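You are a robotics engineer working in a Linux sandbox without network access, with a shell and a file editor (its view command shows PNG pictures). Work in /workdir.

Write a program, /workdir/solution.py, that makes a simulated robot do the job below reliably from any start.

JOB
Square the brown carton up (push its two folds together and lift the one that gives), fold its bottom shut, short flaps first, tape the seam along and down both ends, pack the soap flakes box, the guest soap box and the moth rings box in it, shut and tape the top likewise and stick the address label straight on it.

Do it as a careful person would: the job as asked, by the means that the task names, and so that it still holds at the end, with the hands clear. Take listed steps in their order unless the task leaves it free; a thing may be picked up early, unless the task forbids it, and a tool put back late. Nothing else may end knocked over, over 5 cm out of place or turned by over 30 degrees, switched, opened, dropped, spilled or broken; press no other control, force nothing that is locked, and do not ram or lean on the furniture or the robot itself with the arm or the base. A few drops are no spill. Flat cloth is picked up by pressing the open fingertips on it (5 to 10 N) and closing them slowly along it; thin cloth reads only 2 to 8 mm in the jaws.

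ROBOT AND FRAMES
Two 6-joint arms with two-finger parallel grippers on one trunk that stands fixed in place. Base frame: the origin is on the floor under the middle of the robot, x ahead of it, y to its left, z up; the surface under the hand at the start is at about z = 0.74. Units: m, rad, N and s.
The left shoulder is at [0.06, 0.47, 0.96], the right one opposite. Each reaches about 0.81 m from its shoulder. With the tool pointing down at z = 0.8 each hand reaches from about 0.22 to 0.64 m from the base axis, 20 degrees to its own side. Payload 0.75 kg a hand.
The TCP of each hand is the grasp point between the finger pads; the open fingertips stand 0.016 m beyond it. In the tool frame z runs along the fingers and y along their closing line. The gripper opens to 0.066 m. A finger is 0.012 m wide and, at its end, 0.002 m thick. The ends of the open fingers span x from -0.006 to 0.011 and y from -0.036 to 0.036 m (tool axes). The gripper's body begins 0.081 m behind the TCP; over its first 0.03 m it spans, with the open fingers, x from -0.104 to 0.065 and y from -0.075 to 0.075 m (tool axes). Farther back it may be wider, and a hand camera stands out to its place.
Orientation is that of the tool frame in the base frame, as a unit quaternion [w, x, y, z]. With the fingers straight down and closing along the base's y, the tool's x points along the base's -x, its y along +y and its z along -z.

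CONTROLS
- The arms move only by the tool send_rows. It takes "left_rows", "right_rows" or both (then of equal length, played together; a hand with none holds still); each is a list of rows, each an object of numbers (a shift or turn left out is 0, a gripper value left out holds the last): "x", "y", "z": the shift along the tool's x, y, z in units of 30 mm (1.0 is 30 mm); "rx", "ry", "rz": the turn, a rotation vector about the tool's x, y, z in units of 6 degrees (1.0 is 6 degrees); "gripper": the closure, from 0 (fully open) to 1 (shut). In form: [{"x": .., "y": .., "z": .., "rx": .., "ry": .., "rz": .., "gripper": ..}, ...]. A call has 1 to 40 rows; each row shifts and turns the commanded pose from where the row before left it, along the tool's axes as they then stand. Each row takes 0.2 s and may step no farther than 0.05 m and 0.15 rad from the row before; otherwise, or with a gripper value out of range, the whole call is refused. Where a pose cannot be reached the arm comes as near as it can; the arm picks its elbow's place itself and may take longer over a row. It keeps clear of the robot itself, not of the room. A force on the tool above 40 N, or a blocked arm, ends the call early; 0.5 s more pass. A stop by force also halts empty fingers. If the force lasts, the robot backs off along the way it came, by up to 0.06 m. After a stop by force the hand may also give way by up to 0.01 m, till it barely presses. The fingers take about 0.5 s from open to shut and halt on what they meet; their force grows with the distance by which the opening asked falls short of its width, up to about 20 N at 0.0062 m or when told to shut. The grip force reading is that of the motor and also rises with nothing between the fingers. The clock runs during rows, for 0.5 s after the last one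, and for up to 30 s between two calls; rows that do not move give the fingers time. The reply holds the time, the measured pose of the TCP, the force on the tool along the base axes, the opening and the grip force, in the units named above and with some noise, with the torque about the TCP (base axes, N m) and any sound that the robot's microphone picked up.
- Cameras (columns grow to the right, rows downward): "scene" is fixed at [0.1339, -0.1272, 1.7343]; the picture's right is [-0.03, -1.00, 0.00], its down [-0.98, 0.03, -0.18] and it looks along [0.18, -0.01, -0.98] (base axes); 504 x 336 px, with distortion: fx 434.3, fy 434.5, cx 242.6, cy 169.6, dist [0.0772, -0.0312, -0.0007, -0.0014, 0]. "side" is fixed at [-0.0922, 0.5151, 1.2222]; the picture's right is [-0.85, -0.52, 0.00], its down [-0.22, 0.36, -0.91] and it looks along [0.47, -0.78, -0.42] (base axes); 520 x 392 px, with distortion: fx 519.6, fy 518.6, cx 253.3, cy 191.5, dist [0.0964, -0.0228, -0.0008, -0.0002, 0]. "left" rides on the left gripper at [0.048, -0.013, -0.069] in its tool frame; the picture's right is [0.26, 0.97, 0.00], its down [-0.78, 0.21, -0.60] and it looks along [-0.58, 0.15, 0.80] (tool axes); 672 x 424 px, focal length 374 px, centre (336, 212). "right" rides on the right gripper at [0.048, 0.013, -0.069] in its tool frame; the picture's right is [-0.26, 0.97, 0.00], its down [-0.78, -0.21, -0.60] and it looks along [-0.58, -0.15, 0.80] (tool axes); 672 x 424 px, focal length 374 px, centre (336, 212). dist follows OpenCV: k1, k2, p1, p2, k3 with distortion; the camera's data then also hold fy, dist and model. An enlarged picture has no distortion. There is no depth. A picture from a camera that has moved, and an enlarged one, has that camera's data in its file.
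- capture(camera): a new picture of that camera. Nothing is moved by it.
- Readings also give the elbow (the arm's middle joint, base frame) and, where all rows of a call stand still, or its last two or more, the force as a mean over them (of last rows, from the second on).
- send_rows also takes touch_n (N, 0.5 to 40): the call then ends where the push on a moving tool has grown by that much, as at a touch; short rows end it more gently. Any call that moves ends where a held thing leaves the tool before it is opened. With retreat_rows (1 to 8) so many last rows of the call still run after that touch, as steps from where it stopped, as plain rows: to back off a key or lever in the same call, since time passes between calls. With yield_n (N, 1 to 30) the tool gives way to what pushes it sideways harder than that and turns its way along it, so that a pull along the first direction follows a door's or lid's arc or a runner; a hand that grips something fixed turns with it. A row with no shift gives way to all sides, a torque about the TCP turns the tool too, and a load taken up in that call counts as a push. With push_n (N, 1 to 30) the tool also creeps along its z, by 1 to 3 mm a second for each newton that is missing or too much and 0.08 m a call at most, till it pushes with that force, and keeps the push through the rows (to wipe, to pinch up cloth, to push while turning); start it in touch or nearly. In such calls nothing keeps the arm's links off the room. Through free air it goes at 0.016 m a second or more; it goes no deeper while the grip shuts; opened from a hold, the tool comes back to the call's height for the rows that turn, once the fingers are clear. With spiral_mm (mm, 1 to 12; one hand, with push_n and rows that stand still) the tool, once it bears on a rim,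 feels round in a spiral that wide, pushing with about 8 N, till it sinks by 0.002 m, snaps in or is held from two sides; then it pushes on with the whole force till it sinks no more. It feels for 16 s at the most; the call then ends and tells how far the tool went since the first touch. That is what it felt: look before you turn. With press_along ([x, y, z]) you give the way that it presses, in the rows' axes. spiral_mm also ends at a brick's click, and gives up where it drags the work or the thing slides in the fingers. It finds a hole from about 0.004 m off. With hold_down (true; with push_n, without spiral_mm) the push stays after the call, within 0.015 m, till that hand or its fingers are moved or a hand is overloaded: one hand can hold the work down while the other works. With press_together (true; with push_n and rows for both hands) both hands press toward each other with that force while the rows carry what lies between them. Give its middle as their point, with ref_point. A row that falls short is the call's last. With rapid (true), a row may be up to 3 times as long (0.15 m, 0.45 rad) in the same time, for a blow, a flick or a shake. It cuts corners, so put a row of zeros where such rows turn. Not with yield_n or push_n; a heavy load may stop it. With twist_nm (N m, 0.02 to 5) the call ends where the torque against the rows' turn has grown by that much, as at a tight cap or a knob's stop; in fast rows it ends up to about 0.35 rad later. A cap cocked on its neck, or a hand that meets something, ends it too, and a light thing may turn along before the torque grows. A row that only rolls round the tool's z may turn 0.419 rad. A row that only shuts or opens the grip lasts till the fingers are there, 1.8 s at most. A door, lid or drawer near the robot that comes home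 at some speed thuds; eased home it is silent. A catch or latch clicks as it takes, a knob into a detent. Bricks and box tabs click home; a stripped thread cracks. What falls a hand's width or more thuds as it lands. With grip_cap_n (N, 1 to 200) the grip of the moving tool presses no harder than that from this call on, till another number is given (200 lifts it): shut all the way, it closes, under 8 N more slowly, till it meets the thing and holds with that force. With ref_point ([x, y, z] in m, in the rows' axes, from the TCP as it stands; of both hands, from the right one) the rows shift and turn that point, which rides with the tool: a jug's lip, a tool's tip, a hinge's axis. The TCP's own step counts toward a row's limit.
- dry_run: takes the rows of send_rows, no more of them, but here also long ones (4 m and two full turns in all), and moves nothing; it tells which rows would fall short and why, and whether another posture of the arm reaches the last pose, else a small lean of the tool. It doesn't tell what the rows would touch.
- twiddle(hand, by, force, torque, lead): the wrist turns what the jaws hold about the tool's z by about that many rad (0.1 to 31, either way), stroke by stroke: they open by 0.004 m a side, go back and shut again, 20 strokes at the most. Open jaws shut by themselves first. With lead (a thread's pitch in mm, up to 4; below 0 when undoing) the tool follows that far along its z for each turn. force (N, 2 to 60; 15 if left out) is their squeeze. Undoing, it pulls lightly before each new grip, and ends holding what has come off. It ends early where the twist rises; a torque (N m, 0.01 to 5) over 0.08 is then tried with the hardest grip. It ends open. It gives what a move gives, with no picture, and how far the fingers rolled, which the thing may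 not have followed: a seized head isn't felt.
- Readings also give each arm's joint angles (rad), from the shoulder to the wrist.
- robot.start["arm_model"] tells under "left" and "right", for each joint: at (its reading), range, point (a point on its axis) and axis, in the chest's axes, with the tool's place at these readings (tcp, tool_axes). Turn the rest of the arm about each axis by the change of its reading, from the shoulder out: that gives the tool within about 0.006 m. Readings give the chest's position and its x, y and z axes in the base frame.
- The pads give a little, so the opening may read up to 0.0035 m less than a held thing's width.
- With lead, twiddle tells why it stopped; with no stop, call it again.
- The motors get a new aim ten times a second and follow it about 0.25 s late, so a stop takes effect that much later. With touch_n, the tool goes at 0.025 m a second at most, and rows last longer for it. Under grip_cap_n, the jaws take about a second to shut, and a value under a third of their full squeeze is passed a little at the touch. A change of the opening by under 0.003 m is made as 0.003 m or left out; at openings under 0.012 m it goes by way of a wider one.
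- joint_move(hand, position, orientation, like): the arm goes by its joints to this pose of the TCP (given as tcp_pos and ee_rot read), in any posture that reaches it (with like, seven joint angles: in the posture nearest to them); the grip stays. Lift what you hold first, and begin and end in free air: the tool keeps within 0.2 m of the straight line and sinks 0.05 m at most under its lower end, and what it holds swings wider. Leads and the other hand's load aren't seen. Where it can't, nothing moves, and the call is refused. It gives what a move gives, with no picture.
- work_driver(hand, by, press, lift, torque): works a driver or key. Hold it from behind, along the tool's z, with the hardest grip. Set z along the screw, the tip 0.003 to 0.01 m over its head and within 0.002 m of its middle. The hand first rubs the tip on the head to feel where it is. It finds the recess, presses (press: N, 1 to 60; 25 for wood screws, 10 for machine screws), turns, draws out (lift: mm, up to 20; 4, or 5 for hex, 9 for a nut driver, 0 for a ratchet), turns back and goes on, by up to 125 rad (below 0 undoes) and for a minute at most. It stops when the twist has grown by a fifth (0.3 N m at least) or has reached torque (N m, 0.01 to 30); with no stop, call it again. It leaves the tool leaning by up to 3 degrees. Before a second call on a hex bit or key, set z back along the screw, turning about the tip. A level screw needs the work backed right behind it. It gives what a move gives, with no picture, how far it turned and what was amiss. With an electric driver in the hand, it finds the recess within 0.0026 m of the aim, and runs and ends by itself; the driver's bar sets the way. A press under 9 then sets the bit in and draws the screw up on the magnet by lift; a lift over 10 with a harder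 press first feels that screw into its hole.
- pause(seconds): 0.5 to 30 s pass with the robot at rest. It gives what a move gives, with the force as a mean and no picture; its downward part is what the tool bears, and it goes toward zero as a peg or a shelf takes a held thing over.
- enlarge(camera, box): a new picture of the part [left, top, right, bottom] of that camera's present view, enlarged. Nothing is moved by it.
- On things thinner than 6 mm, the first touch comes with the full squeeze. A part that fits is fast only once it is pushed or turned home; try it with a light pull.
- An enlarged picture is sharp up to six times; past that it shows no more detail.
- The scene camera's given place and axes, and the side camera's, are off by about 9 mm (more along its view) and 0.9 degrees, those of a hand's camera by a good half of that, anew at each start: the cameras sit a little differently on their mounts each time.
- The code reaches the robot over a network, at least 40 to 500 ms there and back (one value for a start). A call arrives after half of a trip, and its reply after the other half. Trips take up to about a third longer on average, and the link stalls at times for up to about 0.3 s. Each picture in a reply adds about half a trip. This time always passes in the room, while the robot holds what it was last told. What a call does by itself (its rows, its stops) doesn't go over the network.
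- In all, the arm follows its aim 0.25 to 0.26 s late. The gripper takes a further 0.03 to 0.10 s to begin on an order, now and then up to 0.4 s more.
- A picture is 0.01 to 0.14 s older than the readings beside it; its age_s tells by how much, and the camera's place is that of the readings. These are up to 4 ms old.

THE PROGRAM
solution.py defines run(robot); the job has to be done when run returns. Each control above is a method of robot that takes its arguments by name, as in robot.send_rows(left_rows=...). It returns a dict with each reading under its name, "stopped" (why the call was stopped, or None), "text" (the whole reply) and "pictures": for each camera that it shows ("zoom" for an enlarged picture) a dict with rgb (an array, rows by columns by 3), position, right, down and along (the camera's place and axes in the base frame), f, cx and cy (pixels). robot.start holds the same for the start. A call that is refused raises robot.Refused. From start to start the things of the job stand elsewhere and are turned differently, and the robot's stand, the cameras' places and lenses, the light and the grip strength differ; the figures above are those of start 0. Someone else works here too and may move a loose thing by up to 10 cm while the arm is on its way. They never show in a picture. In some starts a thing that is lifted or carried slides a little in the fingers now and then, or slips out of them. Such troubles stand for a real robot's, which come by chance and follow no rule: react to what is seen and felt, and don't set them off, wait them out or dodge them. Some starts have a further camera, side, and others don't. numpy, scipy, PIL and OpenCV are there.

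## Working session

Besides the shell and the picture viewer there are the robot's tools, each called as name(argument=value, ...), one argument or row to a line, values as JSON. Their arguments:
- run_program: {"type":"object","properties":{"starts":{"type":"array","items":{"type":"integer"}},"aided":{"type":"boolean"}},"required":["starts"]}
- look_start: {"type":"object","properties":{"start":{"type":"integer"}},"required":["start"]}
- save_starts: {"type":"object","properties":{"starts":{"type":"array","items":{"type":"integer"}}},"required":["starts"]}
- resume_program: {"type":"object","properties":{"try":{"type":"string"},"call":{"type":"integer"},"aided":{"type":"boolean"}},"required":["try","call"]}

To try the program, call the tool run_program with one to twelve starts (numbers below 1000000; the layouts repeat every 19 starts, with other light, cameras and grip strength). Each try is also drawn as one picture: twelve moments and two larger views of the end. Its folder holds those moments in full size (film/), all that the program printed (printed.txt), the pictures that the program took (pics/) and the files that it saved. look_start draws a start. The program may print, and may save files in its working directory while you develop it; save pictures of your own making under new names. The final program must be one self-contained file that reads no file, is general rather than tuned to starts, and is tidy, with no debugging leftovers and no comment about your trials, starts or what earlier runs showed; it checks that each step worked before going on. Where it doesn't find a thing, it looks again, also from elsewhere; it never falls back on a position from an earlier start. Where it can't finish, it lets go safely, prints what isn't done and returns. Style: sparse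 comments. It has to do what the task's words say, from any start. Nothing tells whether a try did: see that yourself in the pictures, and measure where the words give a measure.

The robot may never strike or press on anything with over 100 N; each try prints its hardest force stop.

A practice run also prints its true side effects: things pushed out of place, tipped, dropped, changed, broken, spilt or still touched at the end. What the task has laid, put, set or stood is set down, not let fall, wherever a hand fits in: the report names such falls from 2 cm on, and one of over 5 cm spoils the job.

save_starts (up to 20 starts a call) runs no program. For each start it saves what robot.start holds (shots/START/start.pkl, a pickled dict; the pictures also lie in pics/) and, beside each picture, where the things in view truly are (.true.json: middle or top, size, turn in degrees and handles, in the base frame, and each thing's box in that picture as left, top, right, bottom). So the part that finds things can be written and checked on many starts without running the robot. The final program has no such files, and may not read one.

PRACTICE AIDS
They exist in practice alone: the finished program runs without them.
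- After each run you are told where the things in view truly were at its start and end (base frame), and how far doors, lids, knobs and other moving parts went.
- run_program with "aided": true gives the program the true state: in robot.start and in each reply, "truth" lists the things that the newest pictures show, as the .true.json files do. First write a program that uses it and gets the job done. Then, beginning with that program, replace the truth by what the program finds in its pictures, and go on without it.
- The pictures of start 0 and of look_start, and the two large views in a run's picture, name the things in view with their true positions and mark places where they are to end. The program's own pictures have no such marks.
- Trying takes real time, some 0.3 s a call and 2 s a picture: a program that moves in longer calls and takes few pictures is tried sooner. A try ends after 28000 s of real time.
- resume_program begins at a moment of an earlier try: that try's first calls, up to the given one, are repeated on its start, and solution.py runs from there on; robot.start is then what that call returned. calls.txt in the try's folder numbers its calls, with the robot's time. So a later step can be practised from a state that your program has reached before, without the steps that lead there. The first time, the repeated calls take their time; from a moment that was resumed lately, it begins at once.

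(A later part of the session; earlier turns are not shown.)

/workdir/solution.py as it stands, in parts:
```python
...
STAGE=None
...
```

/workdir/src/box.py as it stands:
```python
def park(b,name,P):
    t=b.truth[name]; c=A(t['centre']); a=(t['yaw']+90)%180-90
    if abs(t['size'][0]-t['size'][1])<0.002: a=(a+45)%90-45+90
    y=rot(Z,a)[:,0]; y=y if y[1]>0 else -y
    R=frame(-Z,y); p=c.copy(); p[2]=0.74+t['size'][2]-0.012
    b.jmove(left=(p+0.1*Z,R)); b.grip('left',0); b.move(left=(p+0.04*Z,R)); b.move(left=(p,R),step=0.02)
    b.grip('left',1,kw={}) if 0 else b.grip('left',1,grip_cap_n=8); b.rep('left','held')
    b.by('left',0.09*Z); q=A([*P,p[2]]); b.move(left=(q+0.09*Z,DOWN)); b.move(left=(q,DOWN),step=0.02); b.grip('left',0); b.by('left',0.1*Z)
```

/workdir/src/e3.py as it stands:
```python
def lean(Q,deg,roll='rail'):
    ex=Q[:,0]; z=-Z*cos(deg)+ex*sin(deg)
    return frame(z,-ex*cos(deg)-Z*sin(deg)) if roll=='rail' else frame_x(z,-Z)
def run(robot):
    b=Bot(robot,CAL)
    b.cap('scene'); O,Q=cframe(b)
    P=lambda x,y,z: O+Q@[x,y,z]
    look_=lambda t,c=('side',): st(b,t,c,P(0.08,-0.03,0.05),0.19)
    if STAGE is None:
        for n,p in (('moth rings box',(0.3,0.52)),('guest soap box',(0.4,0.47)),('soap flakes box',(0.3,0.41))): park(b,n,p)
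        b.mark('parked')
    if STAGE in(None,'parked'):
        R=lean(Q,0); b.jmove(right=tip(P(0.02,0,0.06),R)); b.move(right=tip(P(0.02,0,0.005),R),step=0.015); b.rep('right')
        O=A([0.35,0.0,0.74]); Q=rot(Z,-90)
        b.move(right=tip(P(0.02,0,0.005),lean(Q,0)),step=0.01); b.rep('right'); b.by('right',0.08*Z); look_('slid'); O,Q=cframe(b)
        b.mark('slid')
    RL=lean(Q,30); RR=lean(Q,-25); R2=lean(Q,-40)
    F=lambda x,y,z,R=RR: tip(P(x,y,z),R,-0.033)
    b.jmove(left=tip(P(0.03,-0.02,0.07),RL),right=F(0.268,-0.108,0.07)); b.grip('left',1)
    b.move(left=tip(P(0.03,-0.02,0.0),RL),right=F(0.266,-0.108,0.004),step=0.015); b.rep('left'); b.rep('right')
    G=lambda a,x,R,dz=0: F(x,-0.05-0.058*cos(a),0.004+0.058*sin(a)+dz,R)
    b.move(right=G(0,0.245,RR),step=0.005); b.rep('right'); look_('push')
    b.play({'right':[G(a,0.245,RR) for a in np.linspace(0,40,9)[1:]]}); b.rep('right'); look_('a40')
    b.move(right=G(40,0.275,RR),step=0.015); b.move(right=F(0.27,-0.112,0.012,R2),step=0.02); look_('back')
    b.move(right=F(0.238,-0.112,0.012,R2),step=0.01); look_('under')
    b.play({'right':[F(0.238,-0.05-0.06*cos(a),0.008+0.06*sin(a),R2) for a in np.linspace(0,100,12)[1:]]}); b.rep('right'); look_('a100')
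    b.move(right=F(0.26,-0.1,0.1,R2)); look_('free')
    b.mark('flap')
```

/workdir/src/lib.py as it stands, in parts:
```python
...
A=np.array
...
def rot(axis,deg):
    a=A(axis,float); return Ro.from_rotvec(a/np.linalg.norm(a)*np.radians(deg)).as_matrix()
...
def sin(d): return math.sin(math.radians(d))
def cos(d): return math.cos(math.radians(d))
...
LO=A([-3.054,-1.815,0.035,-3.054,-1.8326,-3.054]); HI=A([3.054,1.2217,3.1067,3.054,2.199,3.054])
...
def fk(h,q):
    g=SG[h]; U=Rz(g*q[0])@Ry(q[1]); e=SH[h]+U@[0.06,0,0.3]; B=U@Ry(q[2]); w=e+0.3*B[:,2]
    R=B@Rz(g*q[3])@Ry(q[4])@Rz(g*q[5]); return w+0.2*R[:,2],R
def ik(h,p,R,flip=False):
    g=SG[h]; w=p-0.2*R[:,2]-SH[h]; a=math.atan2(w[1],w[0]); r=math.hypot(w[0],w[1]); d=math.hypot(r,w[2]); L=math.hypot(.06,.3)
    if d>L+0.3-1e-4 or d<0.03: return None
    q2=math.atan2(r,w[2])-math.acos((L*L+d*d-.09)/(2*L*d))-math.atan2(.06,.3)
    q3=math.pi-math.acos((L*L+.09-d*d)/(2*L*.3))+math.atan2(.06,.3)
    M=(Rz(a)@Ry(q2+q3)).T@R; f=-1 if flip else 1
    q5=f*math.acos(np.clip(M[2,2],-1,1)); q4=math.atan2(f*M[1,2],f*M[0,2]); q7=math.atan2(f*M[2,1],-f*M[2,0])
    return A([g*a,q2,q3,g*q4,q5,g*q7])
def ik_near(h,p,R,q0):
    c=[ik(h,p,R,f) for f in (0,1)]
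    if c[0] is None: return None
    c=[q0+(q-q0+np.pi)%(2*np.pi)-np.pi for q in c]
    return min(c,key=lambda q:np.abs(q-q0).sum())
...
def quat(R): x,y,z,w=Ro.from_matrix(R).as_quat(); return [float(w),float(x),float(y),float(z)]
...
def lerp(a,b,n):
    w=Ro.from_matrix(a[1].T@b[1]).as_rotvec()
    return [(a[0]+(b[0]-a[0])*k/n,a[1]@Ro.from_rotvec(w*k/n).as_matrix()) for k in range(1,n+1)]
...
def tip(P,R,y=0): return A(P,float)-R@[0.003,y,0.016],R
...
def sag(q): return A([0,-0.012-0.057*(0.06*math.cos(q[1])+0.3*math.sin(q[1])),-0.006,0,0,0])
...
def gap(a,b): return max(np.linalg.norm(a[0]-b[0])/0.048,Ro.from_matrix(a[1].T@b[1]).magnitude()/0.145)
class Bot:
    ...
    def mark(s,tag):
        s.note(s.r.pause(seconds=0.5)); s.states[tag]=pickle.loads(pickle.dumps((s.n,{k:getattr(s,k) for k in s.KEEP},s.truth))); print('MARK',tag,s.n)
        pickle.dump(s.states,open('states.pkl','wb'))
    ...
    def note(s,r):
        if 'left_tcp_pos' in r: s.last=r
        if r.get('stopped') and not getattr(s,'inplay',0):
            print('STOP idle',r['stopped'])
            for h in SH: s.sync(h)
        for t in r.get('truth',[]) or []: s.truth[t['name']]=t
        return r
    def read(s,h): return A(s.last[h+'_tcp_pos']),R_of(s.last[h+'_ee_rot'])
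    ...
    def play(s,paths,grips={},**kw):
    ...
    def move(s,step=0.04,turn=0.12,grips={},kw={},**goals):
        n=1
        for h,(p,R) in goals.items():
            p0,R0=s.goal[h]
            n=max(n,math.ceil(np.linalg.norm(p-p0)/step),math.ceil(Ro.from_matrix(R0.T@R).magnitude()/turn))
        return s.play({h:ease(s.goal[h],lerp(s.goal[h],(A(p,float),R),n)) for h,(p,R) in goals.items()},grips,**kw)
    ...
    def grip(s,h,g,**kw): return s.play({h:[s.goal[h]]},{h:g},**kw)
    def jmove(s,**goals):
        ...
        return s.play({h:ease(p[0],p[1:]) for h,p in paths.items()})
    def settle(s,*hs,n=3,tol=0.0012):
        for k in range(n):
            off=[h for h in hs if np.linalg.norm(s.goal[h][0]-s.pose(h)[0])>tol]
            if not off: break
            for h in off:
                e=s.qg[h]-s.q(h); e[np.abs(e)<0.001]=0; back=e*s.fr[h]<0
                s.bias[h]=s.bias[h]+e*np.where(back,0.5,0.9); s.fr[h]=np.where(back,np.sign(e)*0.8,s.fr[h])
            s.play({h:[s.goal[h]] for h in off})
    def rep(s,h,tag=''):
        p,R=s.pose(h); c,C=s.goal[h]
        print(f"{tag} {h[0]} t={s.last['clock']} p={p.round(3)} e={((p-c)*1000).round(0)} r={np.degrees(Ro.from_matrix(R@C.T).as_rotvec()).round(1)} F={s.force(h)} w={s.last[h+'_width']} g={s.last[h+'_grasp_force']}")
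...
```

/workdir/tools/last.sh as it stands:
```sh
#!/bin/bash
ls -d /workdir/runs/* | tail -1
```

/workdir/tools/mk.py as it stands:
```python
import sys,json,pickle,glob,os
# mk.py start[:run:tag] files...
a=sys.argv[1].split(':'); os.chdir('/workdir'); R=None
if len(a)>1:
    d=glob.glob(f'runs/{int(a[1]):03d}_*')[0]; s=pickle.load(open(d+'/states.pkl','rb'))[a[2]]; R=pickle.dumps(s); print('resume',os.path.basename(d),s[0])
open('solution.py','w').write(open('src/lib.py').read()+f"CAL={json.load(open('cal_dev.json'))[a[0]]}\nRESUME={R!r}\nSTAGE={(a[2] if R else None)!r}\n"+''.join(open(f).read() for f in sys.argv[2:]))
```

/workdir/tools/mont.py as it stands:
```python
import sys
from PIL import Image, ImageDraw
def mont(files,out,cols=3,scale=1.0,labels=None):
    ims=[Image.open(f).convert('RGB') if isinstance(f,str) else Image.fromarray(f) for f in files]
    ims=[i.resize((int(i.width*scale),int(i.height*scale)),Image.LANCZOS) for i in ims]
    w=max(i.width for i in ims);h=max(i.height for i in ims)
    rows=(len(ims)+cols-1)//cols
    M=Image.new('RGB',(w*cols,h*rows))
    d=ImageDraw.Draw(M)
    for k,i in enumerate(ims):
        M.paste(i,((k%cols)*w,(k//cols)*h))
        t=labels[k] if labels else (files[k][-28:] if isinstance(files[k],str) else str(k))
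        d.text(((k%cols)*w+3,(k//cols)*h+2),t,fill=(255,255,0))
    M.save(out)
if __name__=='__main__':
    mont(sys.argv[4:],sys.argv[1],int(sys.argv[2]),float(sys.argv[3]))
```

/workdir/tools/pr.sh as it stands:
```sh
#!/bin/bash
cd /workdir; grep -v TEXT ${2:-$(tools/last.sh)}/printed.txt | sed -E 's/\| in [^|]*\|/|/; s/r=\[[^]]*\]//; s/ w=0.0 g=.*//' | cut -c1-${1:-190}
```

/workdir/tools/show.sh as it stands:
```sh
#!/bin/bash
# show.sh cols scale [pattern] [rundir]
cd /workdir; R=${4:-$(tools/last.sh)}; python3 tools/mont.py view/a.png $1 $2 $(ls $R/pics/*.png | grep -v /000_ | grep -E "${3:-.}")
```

run_program(
  starts=[6],
  aided=true,
)

```text
start 6: the program ran to its end; ended at 104 s after 65 calls; force stops 0; side effects: parcel left is still touched; picture: runs/029_start6/film.png
truly, at the start (base frame, m): brown carton middle [0.375, -0.055, 0.742], turned -94.0 degrees; soap flakes box middle [0.381, 0.119, 0.77], turned -148.0 degrees; brown carton inside top [0.333, -0.052, 0.818], turned -94.0 degrees; guest soap box middle [0.365, 0.24, 0.76], turned 172.0 degrees; moth rings box middle [0.243, 0.165, 0.771], turned -102.0 degrees; address label middle [0.513, 0.165, 0.815], turned -86.0 degrees; brown carton left wall middle [0.377, -0.025, 0.748], turned to 2.0 degrees (shut 90.0, open 0.0); brown carton left bottom flap middle [0.295, -0.02, 0.748], turned to 0.0 degrees (shut 90.0, open 0.0); brown carton front bottom flap middle [0.289, -0.05, 0.742], turned to 0.0 degrees (shut 90.0, open 0.0); brown carton back wall middle [0.366, -0.205, 0.751], turned to 178.0 degrees (shut 90.0, open 0.0); brown carton left top flap middle [0.46, -0.031, 0.748], turned to 0.0 degrees (shut 90.0, open 0.0); brown carton back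 bottom flap middle [0.279, -0.199, 0.751], turned to 0.0 degrees (shut 90.0, open 0.0); brown carton front top flap middle [0.462, -0.061, 0.742], turned to 0.0 degrees (shut 90.0, open 0.0); brown carton right wall middle [0.364, -0.235, 0.744], turned to 2.0 degrees (shut 90.0, open 0.0); brown carton back top flap middle [0.452, -0.211, 0.751], turned to 0.0 degrees (shut 90.0, open 0.0); brown carton right bottom flap middle [0.281, -0.229, 0.744], turned to -0.0 degrees (shut 90.0, open 0.0)
truly, at the end (base frame, m): brown carton middle [0.367, -0.01, 0.742], turned -92.0 degrees; soap flakes box middle [0.301, 0.411, 0.77], turned -89.0 degrees; brown carton inside top [0.325, -0.009, 0.818], turned -92.0 degrees; guest soap box middle [0.404, 0.472, 0.76], turned 90.0 degrees; moth rings box middle [0.302, 0.521, 0.771], turned -90.0 degrees; address label middle [0.513, 0.165, 0.815], turned -86.0 degrees; brown carton left wall middle [0.368, 0.02, 0.748], turned to 2.0 degrees (shut 90.0, open 0.0); brown carton front bottom flap middle [0.281, -0.007, 0.742], turned to 0.2 degrees (shut 90.0, open 0.0); brown carton left bottom flap middle [0.286, 0.023, 0.748], turned to 0.1 degrees (shut 90.0, open 0.0); brown carton front top flap middle [0.454, -0.013, 0.742], turned to 0.0 degrees (shut 90.0, open 0.0); brown carton left top flap middle [0.451, 0.017, 0.748], turned to 0.0 degrees (shut 90.0, open 0.0); brown carton back wall middle [0.362, -0.16, 0.751], turned to 178.0 degrees (shut 90.0, open 0.0); brown carton back bottom flap middle [0.276, -0.157, 0.751], turned to 0.5 degrees (shut 90.0, open 0.0); brown carton right bottom flap middle [0.278, -0.187, 0.744], turned to -0.1 degrees (shut 90.0, open 0.0); brown carton right wall middle [0.361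, -0.19, 0.744], turned to 2.0 degrees (shut 90.0, open 0.0); brown carton back top flap middle [0.448, -0.163, 0.751], turned to 0.1 degrees (shut 90.0, open 0.0)
truly, parts that move: brown carton left wall turns from 90 (shut) to 0 (open) degrees: 2 at the start, 2 to 2 on the way, 2 at the end; brown carton left bottom flap turns from 90 (shut) to 0 (open) degrees: 0 at the start, 0 to 0.1 on the way, 0.1 at the end; brown carton front bottom flap turns from 90 (shut) to 0 (open) degrees: 0 at the start, 0 to 0.2 on the way, 0.2 at the end; brown carton back wall turns from 90 (shut) to 0 (open) degrees: 178 at the start, 178 to 178 on the way, 178 at the end; brown carton left top flap turns from 90 (shut) to 0 (open) degrees: 0 at the start, 0 to 0 on the way, 0 at the end; brown carton back bottom flap turns from 90 (shut) to 0 (open) degrees: 0 at the start, -8.2 to 0.5 on the way, 0.5 at the end; brown carton front top flap turns from 90 (shut) to 0 (open) degrees: 0 at the start, 0 to 0 on the way, 0 at the end; brown carton right wall turns from 90 (shut) to 0 (open) degrees: 2 at the start, 2 to 2 on the way, 2 at the end
held l t=10.4 p=[0.242 0.163 0.79 ] e=[-1. -2. -0.] r=[-0.4 -0.1 -0.4] F=[-0.6 -1.   4.6] w=0.047 g=6.6
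held l t=30.3 p=[0.364 0.239 0.768] e=[-1. -1.  0.] r=[-0.1 -0.   0.3] F=[ 1.4 -0.7  3.8] w=0.0449 g=8.7
held l t=49.1 p=[0.379 0.118 0.788] e=[-2. -1.  0.] r=[-0.3 -0.1 -0.4] F=[0.3 0.2 3.9] w=0.0494 g=5.1
MARK parked 34
 r t=63.9 p=[ 0.379 -0.075  0.769] e=[2. 1. 8.] r=[ 0.2 -0.5  0.1] F=[-2.7 -2.  14.1] w=0.066 g=0.2
 r t=66.1 p=[ 0.359 -0.021  0.769] e=[ 6. -1.  8.] r=[ 0.  -0.8  0. ] F=[ -5.  -13.    7.8] w=0.066 g=0.1
slid | C [0.356, -0.003, 0.742] -92.0 0 | in [0.314, -0.002, 0.818] -92.0 | BB=0.0 BT=0.0 FB=0.0 FT=0.0 LB=0.0 LT=0.0 RB=-0.0 RW=2.0
MARK slid 42
 l t=80.9 p=[ 0.339 -0.03   0.766] e=[ 1. -5. 13.] r=[-0.9 -0.5 -0.3] F=[-5.4  8.8 11.1] w=0.0 g=0.1
 r t=80.9 p=[ 0.244 -0.242  0.773] e=[1. 1. 1.] r=[ 0.1 -0.4 -0.2] F=[ 0.  -1.4  2.6] w=0.066 g=0.1
 r t=82.9 p=[ 0.242 -0.226  0.771] e=[-1. -4. -2.] r=[-0.5  0.1  0.1] F=[ -7.  -10.6   4.4] w=0.066 g=0.2
push | C [0.364, -0.008, 0.742] -94.0 0 | in [0.322, -0.005, 0.818] -94.0 | BB=-0.2 BT=0.0 FB=0.0 FT=0.0 LB=0.0 LT=0.0 RB=0.5 RW=2.0
 r t=86.5 p=[ 0.253 -0.229  0.802] e=[-4. -7. -7.] r=[-1.2  0.9 -0.3] F=[ -3.1  -5.1 -14.1] w=0.066 g=0.0
a40 | C [0.368, -0.009, 0.748] -92.0 4 | in [0.326, -0.003, 0.825] -92.0 | BB=-8.2 BT=0.0 FB=0.0 FT=0.0 LB=0.0 LT=0.0 RB=8.1 RW=2.0
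back | C [0.367, -0.01, 0.742] -92.0 0 | in [0.325, -0.008, 0.818] -92.0 | BB=-0.0 BT=0.1 FB=0.2 FT=0.0 LB=0.1 LT=0.0 RB=0.0 RW=2.0
under | C [0.367, -0.01, 0.742] -92.0 0 | in [0.325, -0.008, 0.818] -92.0 | BB=0.5 BT=0.1 FB=0.2 FT=0.0 LB=0.1 LT=0.0 RB=-0.1 RW=2.0
 r t=98.3 p=[ 0.312 -0.226  0.842] e=[ 1. -1.  1.] r=[ 0.2 -0.4  0. ] F=[-5.6 -2.3  1.7] w=0.066 g=0.1
a100 | C [0.367, -0.01, 0.742] -92.0 0 | in [0.325, -0.009, 0.818] -92.0 | BB=0.5 FB=0.2 FT=0.0 LB=0.1 LT=0.0 RB=-0.1 RT=0.2 RW=2.0
free | C [0.367, -0.01, 0.742] -92.0 0 | in [0.325, -0.009, 0.818] -92.0 | BB=0.5 BT=0.1 FB=0.2 FT=0.0 LB=0.1 LT=0.0 RB=-0.1 RW=2.0
MARK flap 65
```

```bash
cd /workdir && tools/pr.sh; tools/show.sh 3 0.8 zoom
```

```text
held l t=10.4 p=[0.242 0.163 0.79 ] e=[-1. -2. -0.]  F=[-0.6 -1.   4.6] w=0.047 g=6.6
held l t=30.3 p=[0.364 0.239 0.768] e=[-1. -1.  0.]  F=[ 1.4 -0.7  3.8] w=0.0449 g=8.7
held l t=49.1 p=[0.379 0.118 0.788] e=[-2. -1.  0.]  F=[0.3 0.2 3.9] w=0.0494 g=5.1
MARK parked 34
 r t=63.9 p=[ 0.379 -0.075  0.769] e=[2. 1. 8.]  F=[-2.7 -2.  14.1] w=0.066 g=0.2
 r t=66.1 p=[ 0.359 -0.021  0.769] e=[ 6. -1.  8.]  F=[ -5.  -13.    7.8] w=0.066 g=0.1
slid | C [0.356, -0.003, 0.742] -92.0 0 | BB=0.0 BT=0.0 FB=0.0 FT=0.0 LB=0.0 LT=0.0 RB=-0.0 RW=2.0
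MARK slid 42
 l t=80.9 p=[ 0.339 -0.03   0.766] e=[ 1. -5. 13.]  F=[-5.4  8.8 11.1]
 r t=80.9 p=[ 0.244 -0.242  0.773] e=[1. 1. 1.]  F=[ 0.  -1.4  2.6] w=0.066 g=0.1
 r t=82.9 p=[ 0.242 -0.226  0.771] e=[-1. -4. -2.]  F=[ -7.  -10.6   4.4] w=0.066 g=0.2
push | C [0.364, -0.008, 0.742] -94.0 0 | BB=-0.2 BT=0.0 FB=0.0 FT=0.0 LB=0.0 LT=0.0 RB=0.5 RW=2.0
 r t=86.5 p=[ 0.253 -0.229  0.802] e=[-4. -7. -7.]  F=[ -3.1  -5.1 -14.1] w=0.066 g=0.0
a40 | C [0.368, -0.009, 0.748] -92.0 4 | BB=-8.2 BT=0.0 FB=0.0 FT=0.0 LB=0.0 LT=0.0 RB=8.1 RW=2.0
back | C [0.367, -0.01, 0.742] -92.0 0 | BB=-0.0 BT=0.1 FB=0.2 FT=0.0 LB=0.1 LT=0.0 RB=0.0 RW=2.0
under | C [0.367, -0.01, 0.742] -92.0 0 | BB=0.5 BT=0.1 FB=0.2 FT=0.0 LB=0.1 LT=0.0 RB=-0.1 RW=2.0
 r t=98.3 p=[ 0.312 -0.226  0.842] e=[ 1. -1.  1.]  F=[-5.6 -2.3  1.7] w=0.066 g=0.1
a100 | C [0.367, -0.01, 0.742] -92.0 0 | BB=0.5 FB=0.2 FT=0.0 LB=0.1 LT=0.0 RB=-0.1 RT=0.2 RW=2.0
free | C [0.367, -0.01, 0.742] -92.0 0 | BB=0.5 BT=0.1 FB=0.2 FT=0.0 LB=0.1 LT=0.0 RB=-0.1 RW=2.0
MARK flap 65
```

View /workdir/view/a.png

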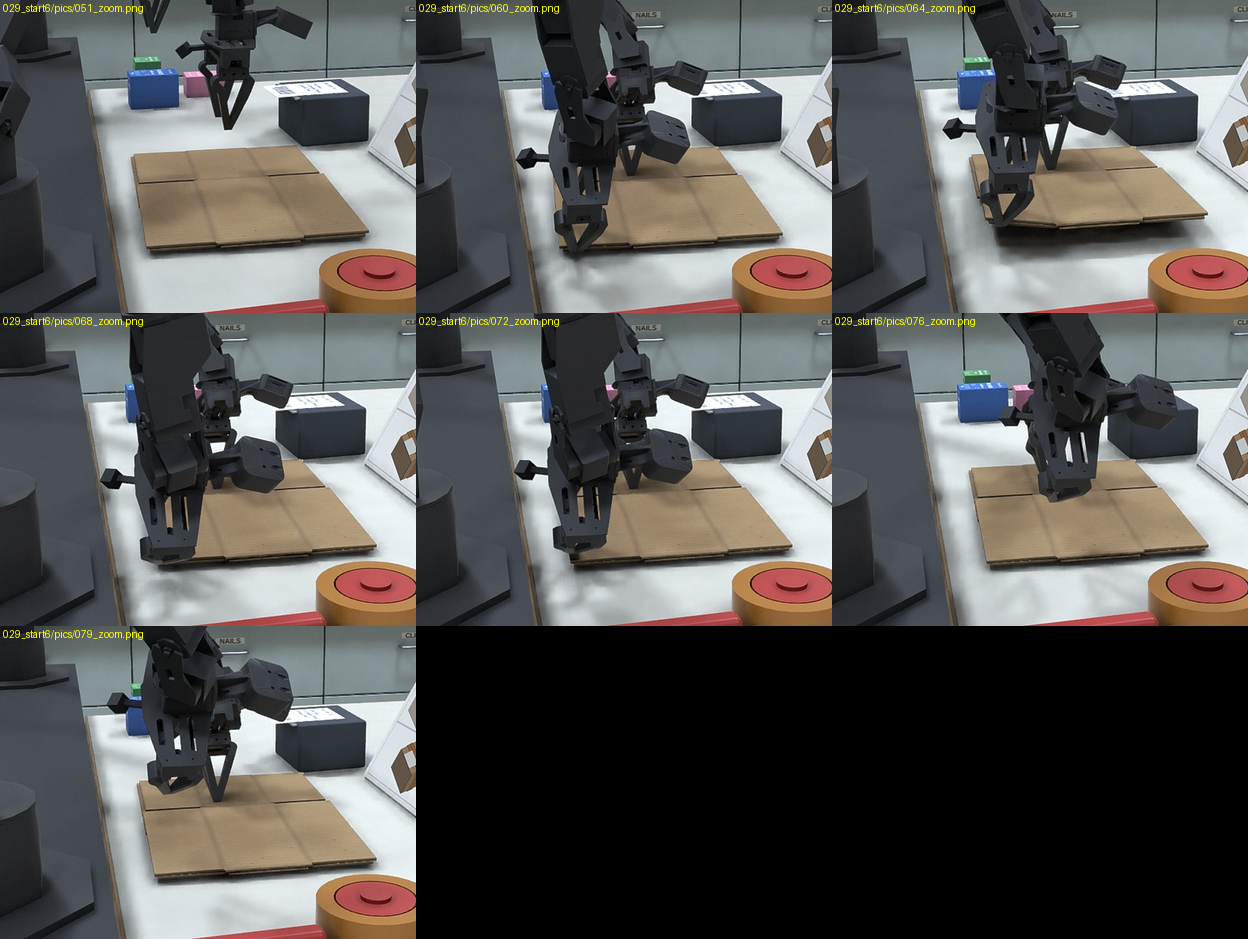

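```bash
cd /workdir && python3 - <<'EOF'
s=open('src/e3.py').read()
a=s.index("    RL=lean(Q,30)")
s=s[:a]+'''    if STAGE in(None,'parked','slid'):
        RL=lean(Q,30); RR=lean(Q,-45,'cam')@rot(Z,15); sg=1
        if RR[:,1]@Q[:,1]>0: sg=-1
        if sg*RR[2,1]>0: RR=lean(Q,-45,'cam')@rot(Z,-15)
        print(RR,sg)
        F=lambda x,y,z,R=RR: tip(P(x,y,z),R,sg*0.033)
        b.jmove(left=tip(P(0.085,0.0,0.07),RL),right=F(0.15,-0.132,0.07)); b.grip('left',1)
        b.move(left=tip(P(0.085,0.0,-0.004),RL),right=F(0.15,-0.132,0.005),step=0.015); b.rep('left'); b.rep('right')
        G=lambda a,r,dz=0: F(0.15,-0.05-r*cos(a),0.005+r*sin(a)+dz)
        b.move(right=G(0,0.062),step=0.005); b.rep('right'); look_('push')
        b.play({'right':[G(a,np.interp(a,[0,45],[0.062,0.07])) for a in np.linspace(0,45,10)[1:]]}); b.rep('right'); look_('a45')
        b.move(right=F(0.15,-0.125,0.05),step=0.015); b.move(right=F(0.15,-0.122,0.03)); look_('back')
        for a0,a1 in((35,70),(70,105),(105,135)):
            b.play({'right':[G(a,0.073,-0.018) for a in np.linspace(a0,a1,6)]}); b.rep('right'); look_(f'a{a1}')
        b.move(right=F(0.17,-0.1,0.1)); look_('free')
        b.mark('flap')
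'''
open('src/e3.py','w').write(s)
EOF
python3 tools/mk.py 6:29:slid src/box.py src/e3.py
```

```text
resume 029_start6 42
```

resume_program(
  try="029_start6",
  call=42,
  aided=true,
)

```text
start 6: the program crashed; ended at 82 s after 3 calls; force stops 0; side effects: none; picture: runs/030_start6/film.png
truly, at the start (base frame, m): brown carton middle [0.375, -0.055, 0.742], turned -94.0 degrees; soap flakes box middle [0.381, 0.119, 0.77], turned -148.0 degrees; brown carton inside top [0.333, -0.052, 0.818], turned -94.0 degrees; guest soap box middle [0.365, 0.24, 0.76], turned 172.0 degrees; moth rings box middle [0.243, 0.165, 0.771], turned -102.0 degrees; address label middle [0.513, 0.165, 0.815], turned -86.0 degrees; brown carton left wall middle [0.377, -0.025, 0.748], turned to 2.0 degrees (shut 90.0, open 0.0); brown carton left bottom flap middle [0.295, -0.02, 0.748], turned to 0.0 degrees (shut 90.0, open 0.0); brown carton front bottom flap middle [0.289, -0.05, 0.742], turned to 0.0 degrees (shut 90.0, open 0.0); brown carton back wall middle [0.366, -0.205, 0.751], turned to 178.0 degrees (shut 90.0, open 0.0); brown carton left top flap middle [0.46, -0.031, 0.748], turned to 0.0 degrees (shut 90.0, open 0.0); brown carton back bottom flap middle [0.279, -0.199, 0.751], turned to 0.0 degrees (shut 90.0, open 0.0); brown carton front top flap middle [0.462, -0.061, 0.742], turned to 0.0 degrees (shut 90.0, open 0.0); brown carton right wall middle [0.364, -0.235, 0.744], turned to 2.0 degrees (shut 90.0, open 0.0); brown carton back top flap middle [0.452, -0.211, 0.751], turned to 0.0 degrees (shut 90.0, open 0.0); brown carton right bottom flap middle [0.281, -0.229, 0.744], turned to -0.0 degrees (shut 90.0, open 0.0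)
truly, at the end (base frame, m): brown carton middle [0.356, -0.003, 0.742], turned -92.0 degrees; soap flakes box middle [0.301, 0.411, 0.77], turned -89.0 degrees; brown carton inside top [0.314, -0.002, 0.818], turned -92.0 degrees; guest soap box middle [0.404, 0.472, 0.76], turned 90.0 degrees; moth rings box middle [0.302, 0.521, 0.771], turned -90.0 degrees; address label middle [0.513, 0.165, 0.815], turned -86.0 degrees; brown carton back bottom flap middle [0.265, -0.15, 0.751], turned to 0.0 degrees (shut 90.0, open 0.0); brown carton right bottom flap middle [0.268, -0.18, 0.744], turned to -0.0 degrees (shut 90.0, open 0.0); brown carton back wall middle [0.351, -0.153, 0.751], turned to 178.0 degrees (shut 90.0, open 0.0); brown carton right wall middle [0.35, -0.183, 0.744], turned to 2.0 degrees (shut 90.0, open 0.0); brown carton back top flap middle [0.438, -0.156, 0.751], turned to 0.0 degrees (shut 90.0, open 0.0); brown carton left wall middle [0.357, 0.027, 0.748], turned to 2.0 degrees (shut 90.0, open 0.0); brown carton front top flap middle [0.443, -0.006, 0.742], turned to 0.0 degrees (shut 90.0, open 0.0); brown carton front bottom flap middle [0.27, 0.0, 0.742], turned to 0.0 degrees (shut 90.0, open 0.0); brown carton left top flap middle [0.44, 0.024, 0.748], turned to 0.0 degrees (shut 90.0, open 0.0); brown carton left bottom flap middle [0.275, 0.03, 0.748], turned to 0.0 degrees (shut 90.0, open 0.0)
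truly, parts that move: brown carton left wall turns from 90 (shut) to 0 (open) degrees: 2 at the start, 2 to 2 on the way, 2 at the end; brown carton left bottom flap turns from 90 (shut) to 0 (open) degrees: 0 at the start, 0 to 0 on the way, 0 at the end; brown carton front bottom flap turns from 90 (shut) to 0 (open) degrees: 0 at the start, 0 to 0 on the way, 0 at the end; brown carton back wall turns from 90 (shut) to 0 (open) degrees: 178 at the start, 178 to 178 on the way, 178 at the end; brown carton left top flap turns from 90 (shut) to 0 (open) degrees: 0 at the start, 0 to 0 on the way, 0 at the end; brown carton back bottom flap turns from 90 (shut) to 0 (open) degrees: 0 at the start, 0 to 0 on the way, 0 at the end; brown carton front top flap turns from 90 (shut) to 0 (open) degrees: 0 at the start, 0 to 0 on the way, 0 at the end; brown carton right wall turns from 90 (shut) to 0 (open) degrees: 2 at the start, 2 to 2 on the way, 2 at the end
[[ 0.2348 -0.9717  0.0247]
 [-0.6916 -0.1492  0.7067]
 [-0.683  -0.183  -0.7071]] 1
Traceback (most recent call last):
  File "solution.py", line 225, in run
    b.move(left=tip(P(0.085,0.0,-0.004),RL),right=F(0.15,-0.132,0.005),step=0.015); b.rep('left'); b.rep('right')
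    ~~~~~~^^^^^^^^^^^^^^^^^^^^^^^^^^^^^^^^^^^^^^^^^^^^^^^^^^^^^^^^^^^^^^^^^^^^^^^^
  File "solution.py", line 138, in move
    return s.play({h:ease(s.goal[h],lerp(s.goal[h],(A(p,float),R),n)) for h,(p,R) in goals.items()},grips,**kw)
           ~~~~~~^^^^^^^^^^^^^^^^^^^^^^^^^^^^^^^^^^^^^^^^^^^^^^^^^^^^^^^^^^^^^^^^^^^^^^^^^^^^^^^^^^^^^^^^^^^^^^
  File "solution.py", line 115, in play
    aims={h:s.aim(h,*p[min(i,len(p)-1)]) for h,p in paths.items()}
            ~~~~~^^^^^^^^^^^^^^^^^^^^^^^
  File "solution.py", line 109, in aim
    if not okq(q,0): raise RuntimeError(f'unreachable {h} {P} {q}')
                     ^^^^^^^^^^^^^^^^^^^^^^^^^^^^^^^^^^^^^^^^^^^^^^
RuntimeError: unreachable right [ 0.2498 -0.1531  0.7774] [ 0.7597  0.4237  2.4586  2.1248  0.6218 -3.09  ]
```

```bash
cd /workdir && tools/show.sh 3 0.8 zoom
```

```text
Traceback (most recent call last):
  File "/workdir/tools/mont.py", line 16, in <module>
    mont(sys.argv[4:],sys.argv[1],int(sys.argv[2]),float(sys.argv[3]))
    ~~~~^^^^^^^^^^^^^^^^^^^^^^^^^^^^^^^^^^^^^^^^^^^^^^^^^^^^^^^^^^^^^^
  File "/workdir/tools/mont.py", line 6, in mont
    w=max(i.width for i in ims);h=max(i.height for i in ims)
ValueError: max() iterable argument is empty
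```

View /workdir/view/a.png

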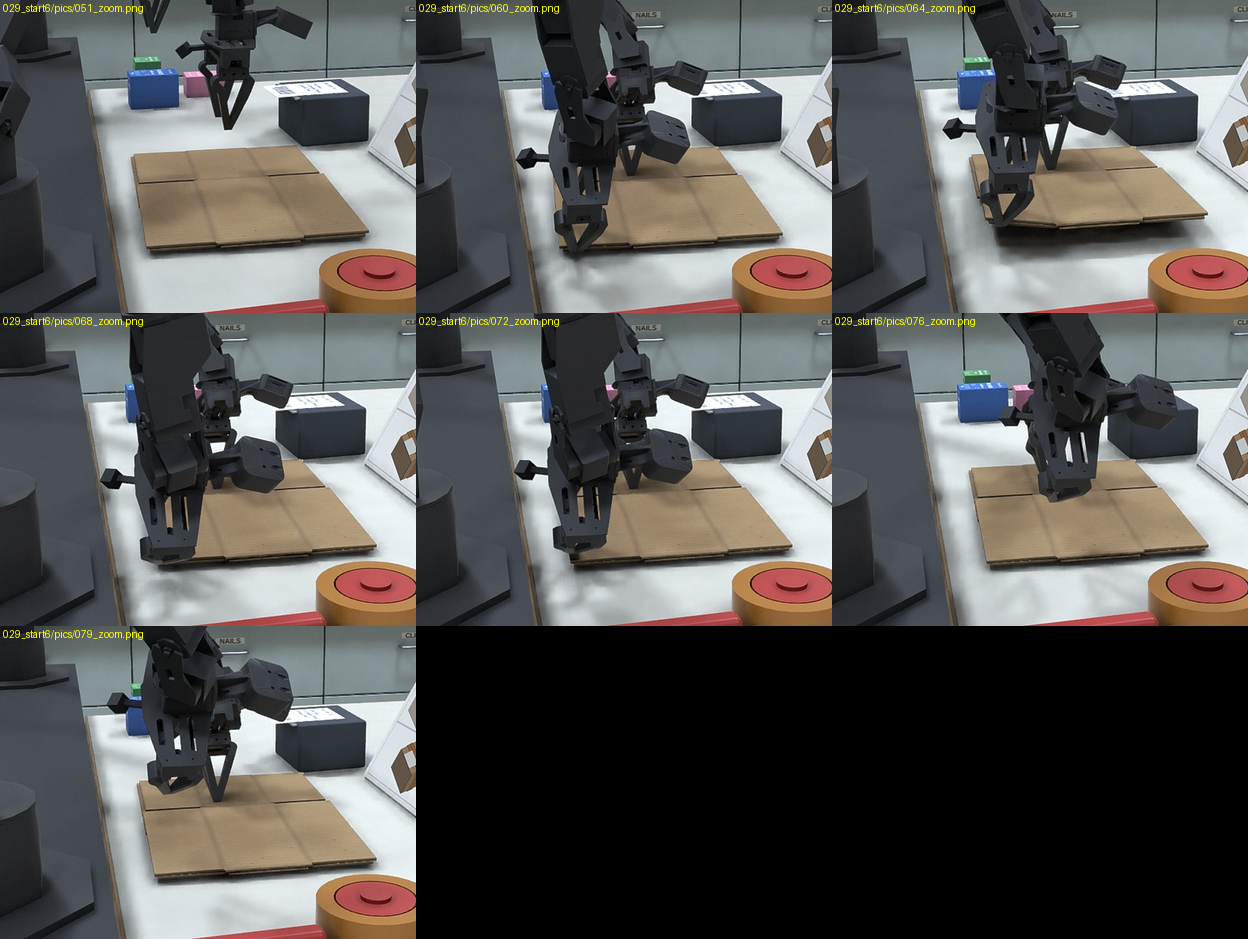

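```bash
cd /workdir && python3 - <<'EOF'
s=open('src/lib.py').read()
s=s.replace("    def settle(s,","""    def goto(s,h,*poses):
        if len(poses[0])==6: q=A(poses[0])
        else:
            m,q=posture(h,poses,s.qg[h])
            if m<0.02: raise RuntimeError(f'no posture {h} {m} {poses[0][0]} {q}')
        s.fr[h]=np.clip((q-s.q(h))/0.01,-1,1); qc=q-s.cal[h][:6]+sag(q)+DEAD*s.fr[h]; p,R=fk(h,qc)
        r=s.note(s.r.joint_move(hand=h,position=list(map(float,p)),orientation=quat(R),like=list(map(float,np.insert(qc,2,0)))))
        if r['stopped']: return r
        s.cmd[h]=(p,R); s.goal[h]=fk(h,q); s.qg[h]=q; s.bias[h]=np.zeros(6); s.lost[h]=False
        if np.abs(s.q(h)-q).max()>0.05: print('POSTURE',h,q,s.q(h))
        return r
    def settle(s,""")
s=s.replace("DEAD=A(","""def posture(h,poses,q0):
    best=(-9,-9,None)
    for flip in (0,1):
        q=first=ik(h,*poses[0],flip); m=9
        for g in [poses[0]]+[g for a,b in zip(poses,poses[1:]) for g in lerp(a,b,max(1,math.ceil(gap(a,b))))]:
            q=None if q is None else ik_near(h,*g,q)
            if q is None: m=-8; break
            m=min(m,(q-LO).min(),(HI-q).min(),abs(q[4])-0.1)
        score=min(m,0.25)-0.01*np.abs(first-q0).sum() if first is not None else -8
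        if score>best[0]: best=(score,m,first)
    return best[1:]
DEAD=A(""",1)
open('src/lib.py','w').write(s)
s=open('src/e3.py').read()
s=s.replace("b.jmove(left=tip(P(0.085,0.0,0.07),RL),right=F(0.15,-0.132,0.07)); b.grip('left',1)","b.goto('right',F(0.15,-0.132,0.12),F(0.15,-0.132,0.005),F(0.15,0,0.06)); b.goto('left',tip(P(0.085,0.0,0.07),RL)); b.grip('left',1); print(b.qg)")
open('src/e3.py','w').write(s)
EOF
python3 tools/mk.py 6:29:slid src/box.py src/e3.py; sed -i 's|^cd /workdir;|cd /workdir; rm -f view/a.png;|' tools/show.sh
```

```text
resume 029_start6 42
```

resume_program(
  try="029_start6",
  call=42,
  aided=true,
)

```text
start 6: the program ran to its end; ended at 108 s after 29 calls; force stops 0; side effects: parcel back is still touched; picture: runs/031_start6/film.png
truly, at the start (base frame, m): brown carton middle [0.375, -0.055, 0.742], turned -94.0 degrees; soap flakes box middle [0.381, 0.119, 0.77], turned -148.0 degrees; brown carton inside top [0.333, -0.052, 0.818], turned -94.0 degrees; guest soap box middle [0.365, 0.24, 0.76], turned 172.0 degrees; moth rings box middle [0.243, 0.165, 0.771], turned -102.0 degrees; address label middle [0.513, 0.165, 0.815], turned -86.0 degrees; brown carton left wall middle [0.377, -0.025, 0.748], turned to 2.0 degrees (shut 90.0, open 0.0); brown carton left bottom flap middle [0.295, -0.02, 0.748], turned to 0.0 degrees (shut 90.0, open 0.0); brown carton front bottom flap middle [0.289, -0.05, 0.742], turned to 0.0 degrees (shut 90.0, open 0.0); brown carton back wall middle [0.366, -0.205, 0.751], turned to 178.0 degrees (shut 90.0, open 0.0); brown carton left top flap middle [0.46, -0.031, 0.748], turned to 0.0 degrees (shut 90.0, open 0.0); brown carton back bottom flap middle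 [0.279, -0.199, 0.751], turned to 0.0 degrees (shut 90.0, open 0.0); brown carton front top flap middle [0.462, -0.061, 0.742], turned to 0.0 degrees (shut 90.0, open 0.0); brown carton right wall middle [0.364, -0.235, 0.744], turned to 2.0 degrees (shut 90.0, open 0.0); brown carton back top flap middle [0.452, -0.211, 0.751], turned to 0.0 degrees (shut 90.0, open 0.0); brown carton right bottom flap middle [0.281, -0.229, 0.744], turned to -0.0 degrees (shut 90.0, open 0.0)
truly, at the end (base frame, m): soap flakes box middle [0.301, 0.411, 0.77], turned -89.0 degrees; brown carton inside top [0.316, 0.0, 0.818], turned -91.0 degrees; guest soap box middle [0.404, 0.472, 0.76], turned 90.0 degrees; moth rings box middle [0.302, 0.521, 0.771], turned -90.0 degrees; address label middle [0.513, 0.165, 0.815], turned -86.0 degrees; brown carton back wall middle [0.355, -0.151, 0.751], turned to 178.0 degrees (shut 90.0, open 0.0); brown carton right wall middle [0.354, -0.181, 0.744], turned to 2.0 degrees (shut 90.0, open 0.0); brown carton back bottom flap middle [0.269, -0.149, 0.751], turned to 0.4 degrees (shut 90.0, open 0.0); brown carton left wall middle [0.359, 0.029, 0.748], turned to 2.0 degrees (shut 90.0, open 0.0); brown carton back top flap middle [0.441, -0.153, 0.751], turned to 0.0 degrees (shut 90.0, open 0.0); brown carton right bottom flap middle [0.272, -0.179, 0.744], turned to -0.0 degrees (shut 90.0, open 0.0); brown carton front bottom flap middle [0.272, 0.001, 0.742], turned to 0.0 degrees (shut 90.0, open 0.0); brown carton front top flap middle [0.445, -0.003, 0.742], turned to 0.0 degrees (shut 90.0, open 0.0); brown carton right top flap middle [0.437, -0.183, 0.744], turned to 0.0 degrees (shut 90.0, open 0.0); brown carton left bottom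 flap middle [0.277, 0.031, 0.748], turned to 0.0 degrees (shut 90.0, open 0.0); brown carton left top flap middle [0.442, 0.027, 0.748], turned to 0.0 degrees (shut 90.0, open 0.0)
truly, parts that move: brown carton left wall turns from 90 (shut) to 0 (open) degrees: 2 at the start, 2 to 2 on the way, 2 at the end; brown carton left bottom flap turns from 90 (shut) to 0 (open) degrees: 0 at the start, 0 to 0 on the way, 0 at the end; brown carton front bottom flap turns from 90 (shut) to 0 (open) degrees: 0 at the start, 0 to 0 on the way, 0 at the end; brown carton back wall turns from 90 (shut) to 0 (open) degrees: 178 at the start, 178 to 178 on the way, 178 at the end; brown carton left top flap turns from 90 (shut) to 0 (open) degrees: 0 at the start, 0 to 0 on the way, 0 at the end; brown carton back bottom flap turns from 90 (shut) to 0 (open) degrees: 0 at the start, 0 to 0.5 on the way, 0.4 at the end; brown carton front top flap turns from 90 (shut) to 0 (open) degrees: 0 at the start, 0 to 0 on the way, 0 at the end; brown carton right wall turns from 90 (shut) to 0 (open) degrees: 2 at the start, 2 to 2 on the way, 2 at the end
[[ 0.2348 -0.9717  0.0247]
 [-0.6916 -0.1492  0.7067]
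 [-0.683  -0.183  -0.7071]] 1
{'left': array([0.9837, 0.8481, 1.1211, 0.4268, 0.7806, 0.7027]), 'right': array([ 0.7597,  0.0361,  2.4445, -1.6429, -0.5198,  0.7852])}
TEXT ["right hand out of reach, approached as far as the arm can: row 6 (row 6: the arm would meet the robot's body; short by 0.012 m and 0.017 rad)"]
STOP short
 l t=82.3 p=[ 0.354 -0.079  0.769] e=[0. 0. 0.] r=[0. 0. 0.] F=[-5.4  7.6  2.5] w=0.0 g=0.0
 r t=82.3 p=[ 0.253 -0.153  0.809] e=[0. 0. 0.] r=[0. 0. 0.] F=[1.8 2.1 3.2] w=0.066 g=0.0
 r t=85.4 p=[ 0.27  -0.147  0.774] e=[ 1.  7. 10.] r=[1.9 0.  0.2] F=[-9.  -7.7 18. ] w=0.066 g=0.1
push | C None None None | in [0.318, -0.001, 0.822] -92.0 | BB=0.5 BT=0.0 FB=0.0 FT=0.0 LB=0.0 LT=0.0 RB=-0.0 RT=0.0 RW=2.0
 r t=89.3 p=[ 0.283 -0.153  0.815] e=[0. 1. 1.] r=[0.2 0.2 0.1] F=[-1.3 -1.2 -4.5] w=0.066 g=0.1
a45 | C None None None | in [0.316, 0.0, 0.818] -91.0 | BB=0.4 BT=0.0 FB=0.0 FT=0.0 LB=0.0 LT=0.0 RB=-0.0 RT=0.0 RW=2.0
back | C None None None | in [0.316, 0.0, 0.818] -91.0 | BB=0.4 BT=0.0 FB=0.0 FT=0.0 LB=0.0 LT=0.0 RB=-0.0 RT=0.0 RW=2.0
 r t=96.5 p=[ 0.305 -0.155  0.815] e=[-2.  0.  0.] r=[0.  0.1 0.3] F=[-3.2 -0.7 -4.9] w=0.066 g=0.0
a70 | C None None None | in [0.316, 0.0, 0.818] -91.0 | BB=0.4 BT=0.0 FB=0.0 FT=0.0 LB=0.0 LT=0.0 RB=-0.0 RT=0.0 RW=2.0
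 r t=99.6 p=[ 0.35  -0.156  0.818] e=[-0.  1.  1.] r=[ 0.3 -0.1  0.3] F=[-5.5 -3.4  2.3] w=0.066 g=0.0
a105 | C None None None | in [0.316, 0.0, 0.818] -91.0 | BB=0.4 BT=0.0 FB=0.0 FT=0.0 LB=0.0 LT=0.0 RB=-0.0 RT=0.0 RW=2.0
 r t=102.7 p=[ 0.382 -0.157  0.799] e=[-1.  1.  1.] r=[ 0.2 -0.1  0.8] F=[-5.9 -3.3  2.9] w=0.066 g=0.1
a135 | C None None None | in [0.316, 0.0, 0.818] -91.0 | BB=0.4 BT=0.0 FB=0.0 FT=0.0 LB=0.0 LT=0.0 RB=-0.0 RT=0.0 RW=2.0
free | C None None None | in [0.316, 0.0, 0.818] -91.0 | BB=0.4 BT=0.0 FB=0.0 FT=0.0 LB=0.0 LT=0.0 RB=-0.0 RT=0.0 RW=2.0
MARK flap 71
```

```bash
cd /workdir && tools/show.sh 3 0.8 zoom
```

```text
(no output)
```

View /workdir/view/a.png

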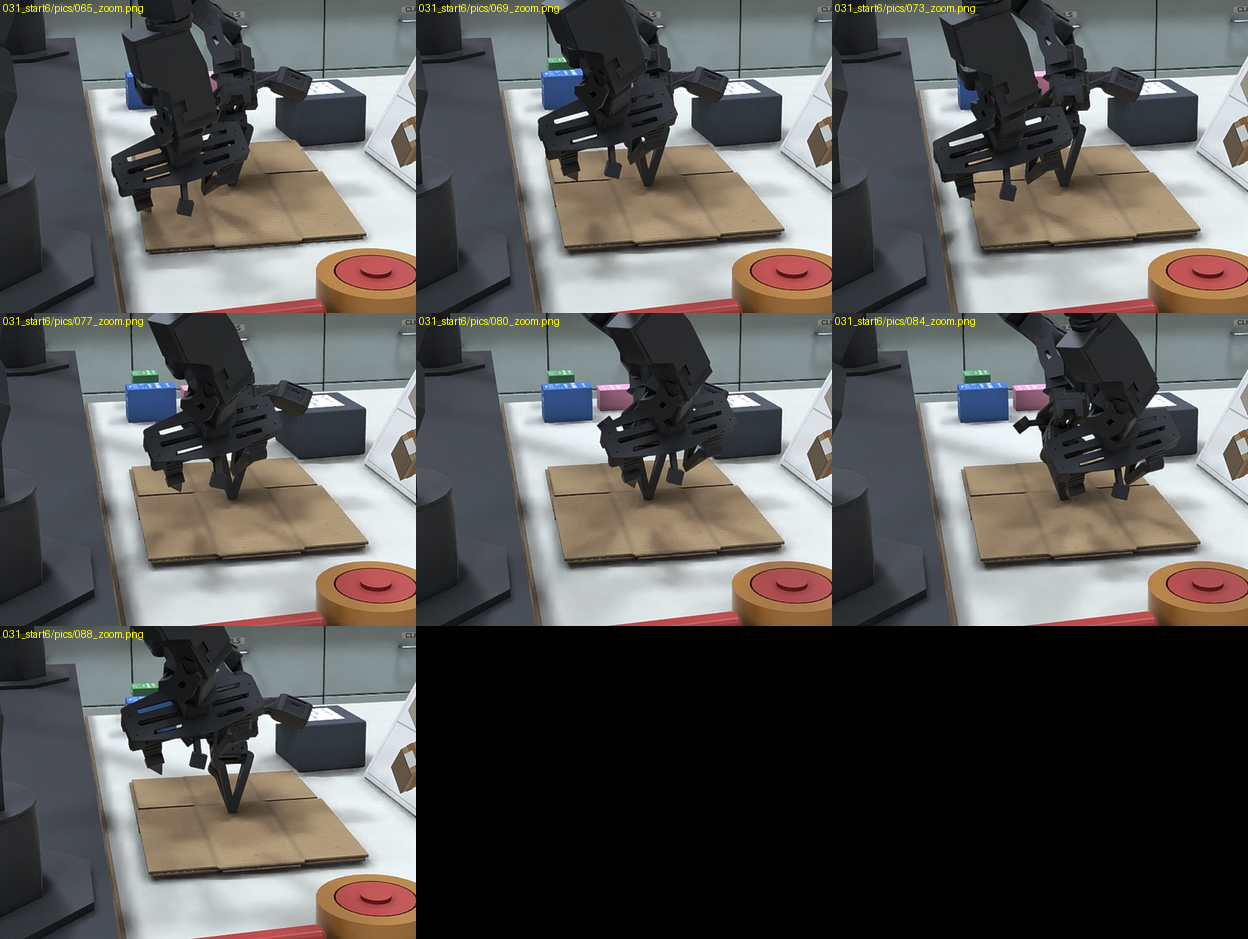

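```bash
cd /workdir && python3 - <<'EOF'
s=open('src/e3.py').read()
a=s.index("    if STAGE in(None,'parked','slid'):")
s=s[:a]+'''    if STAGE in(None,'parked','slid'):
        RL=lean(Q,15); RR=lean(Q,-35); R2=lean(Q,40)
        F=lambda x,y,z,R=RL: tip(P(x,y,z),R,0.034)
        b.goto('right',tip(P(0.11,0.01,0.07),RR),tip(P(0.11,0.01,0),RR)); b.grip('right',1); b.goto('left',F(0.036,-0.108,0.07),F(0.036,-0.108,0))
        b.move(right=tip(P(0.11,0.01,-0.002),RR),left=F(0.036,-0.108,0.02),step=0.015); b.rep('right')
        b.move(left=F(0.036,-0.108,0.008),step=0.005); b.rep('left')
        b.move(left=F(0.045,-0.108,0.007),step=0.003); b.rep('left')
        G=lambda a,x,R=RL: F(x,-0.05-0.058*cos(a),0.006+0.058*sin(a),R)
        b.move(left=G(0,0.056),step=0.003); b.rep('left'); look_('push')
        b.play({'left':[G(a,0.056) for a in np.linspace(0,45,10)[1:]]}); b.rep('left'); look_('a45')
        b.move(left=G(45,0.03),step=0.015); b.move(left=F(0.035,-0.11,0.019,R2),step=0.02); look_('back')
        b.move(left=F(0.062,-0.11,0.019,R2),step=0.01); look_('under')
        for a0,a1 in((10,60),(60,95),(95,125)):
            b.play({'left':[G(a,0.062,R2) for a in np.linspace(a0,a1,6)]}); b.rep('left'); look_(f'a{a1}')
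        b.move(left=F(0.0,-0.1,0.1,R2)); look_('free')
        b.mark('flap')
'''
open('src/e3.py','w').write(s)
EOF
python3 tools/mk.py 6:29:slid src/box.py src/e3.py
```

```text
resume 029_start6 42
```

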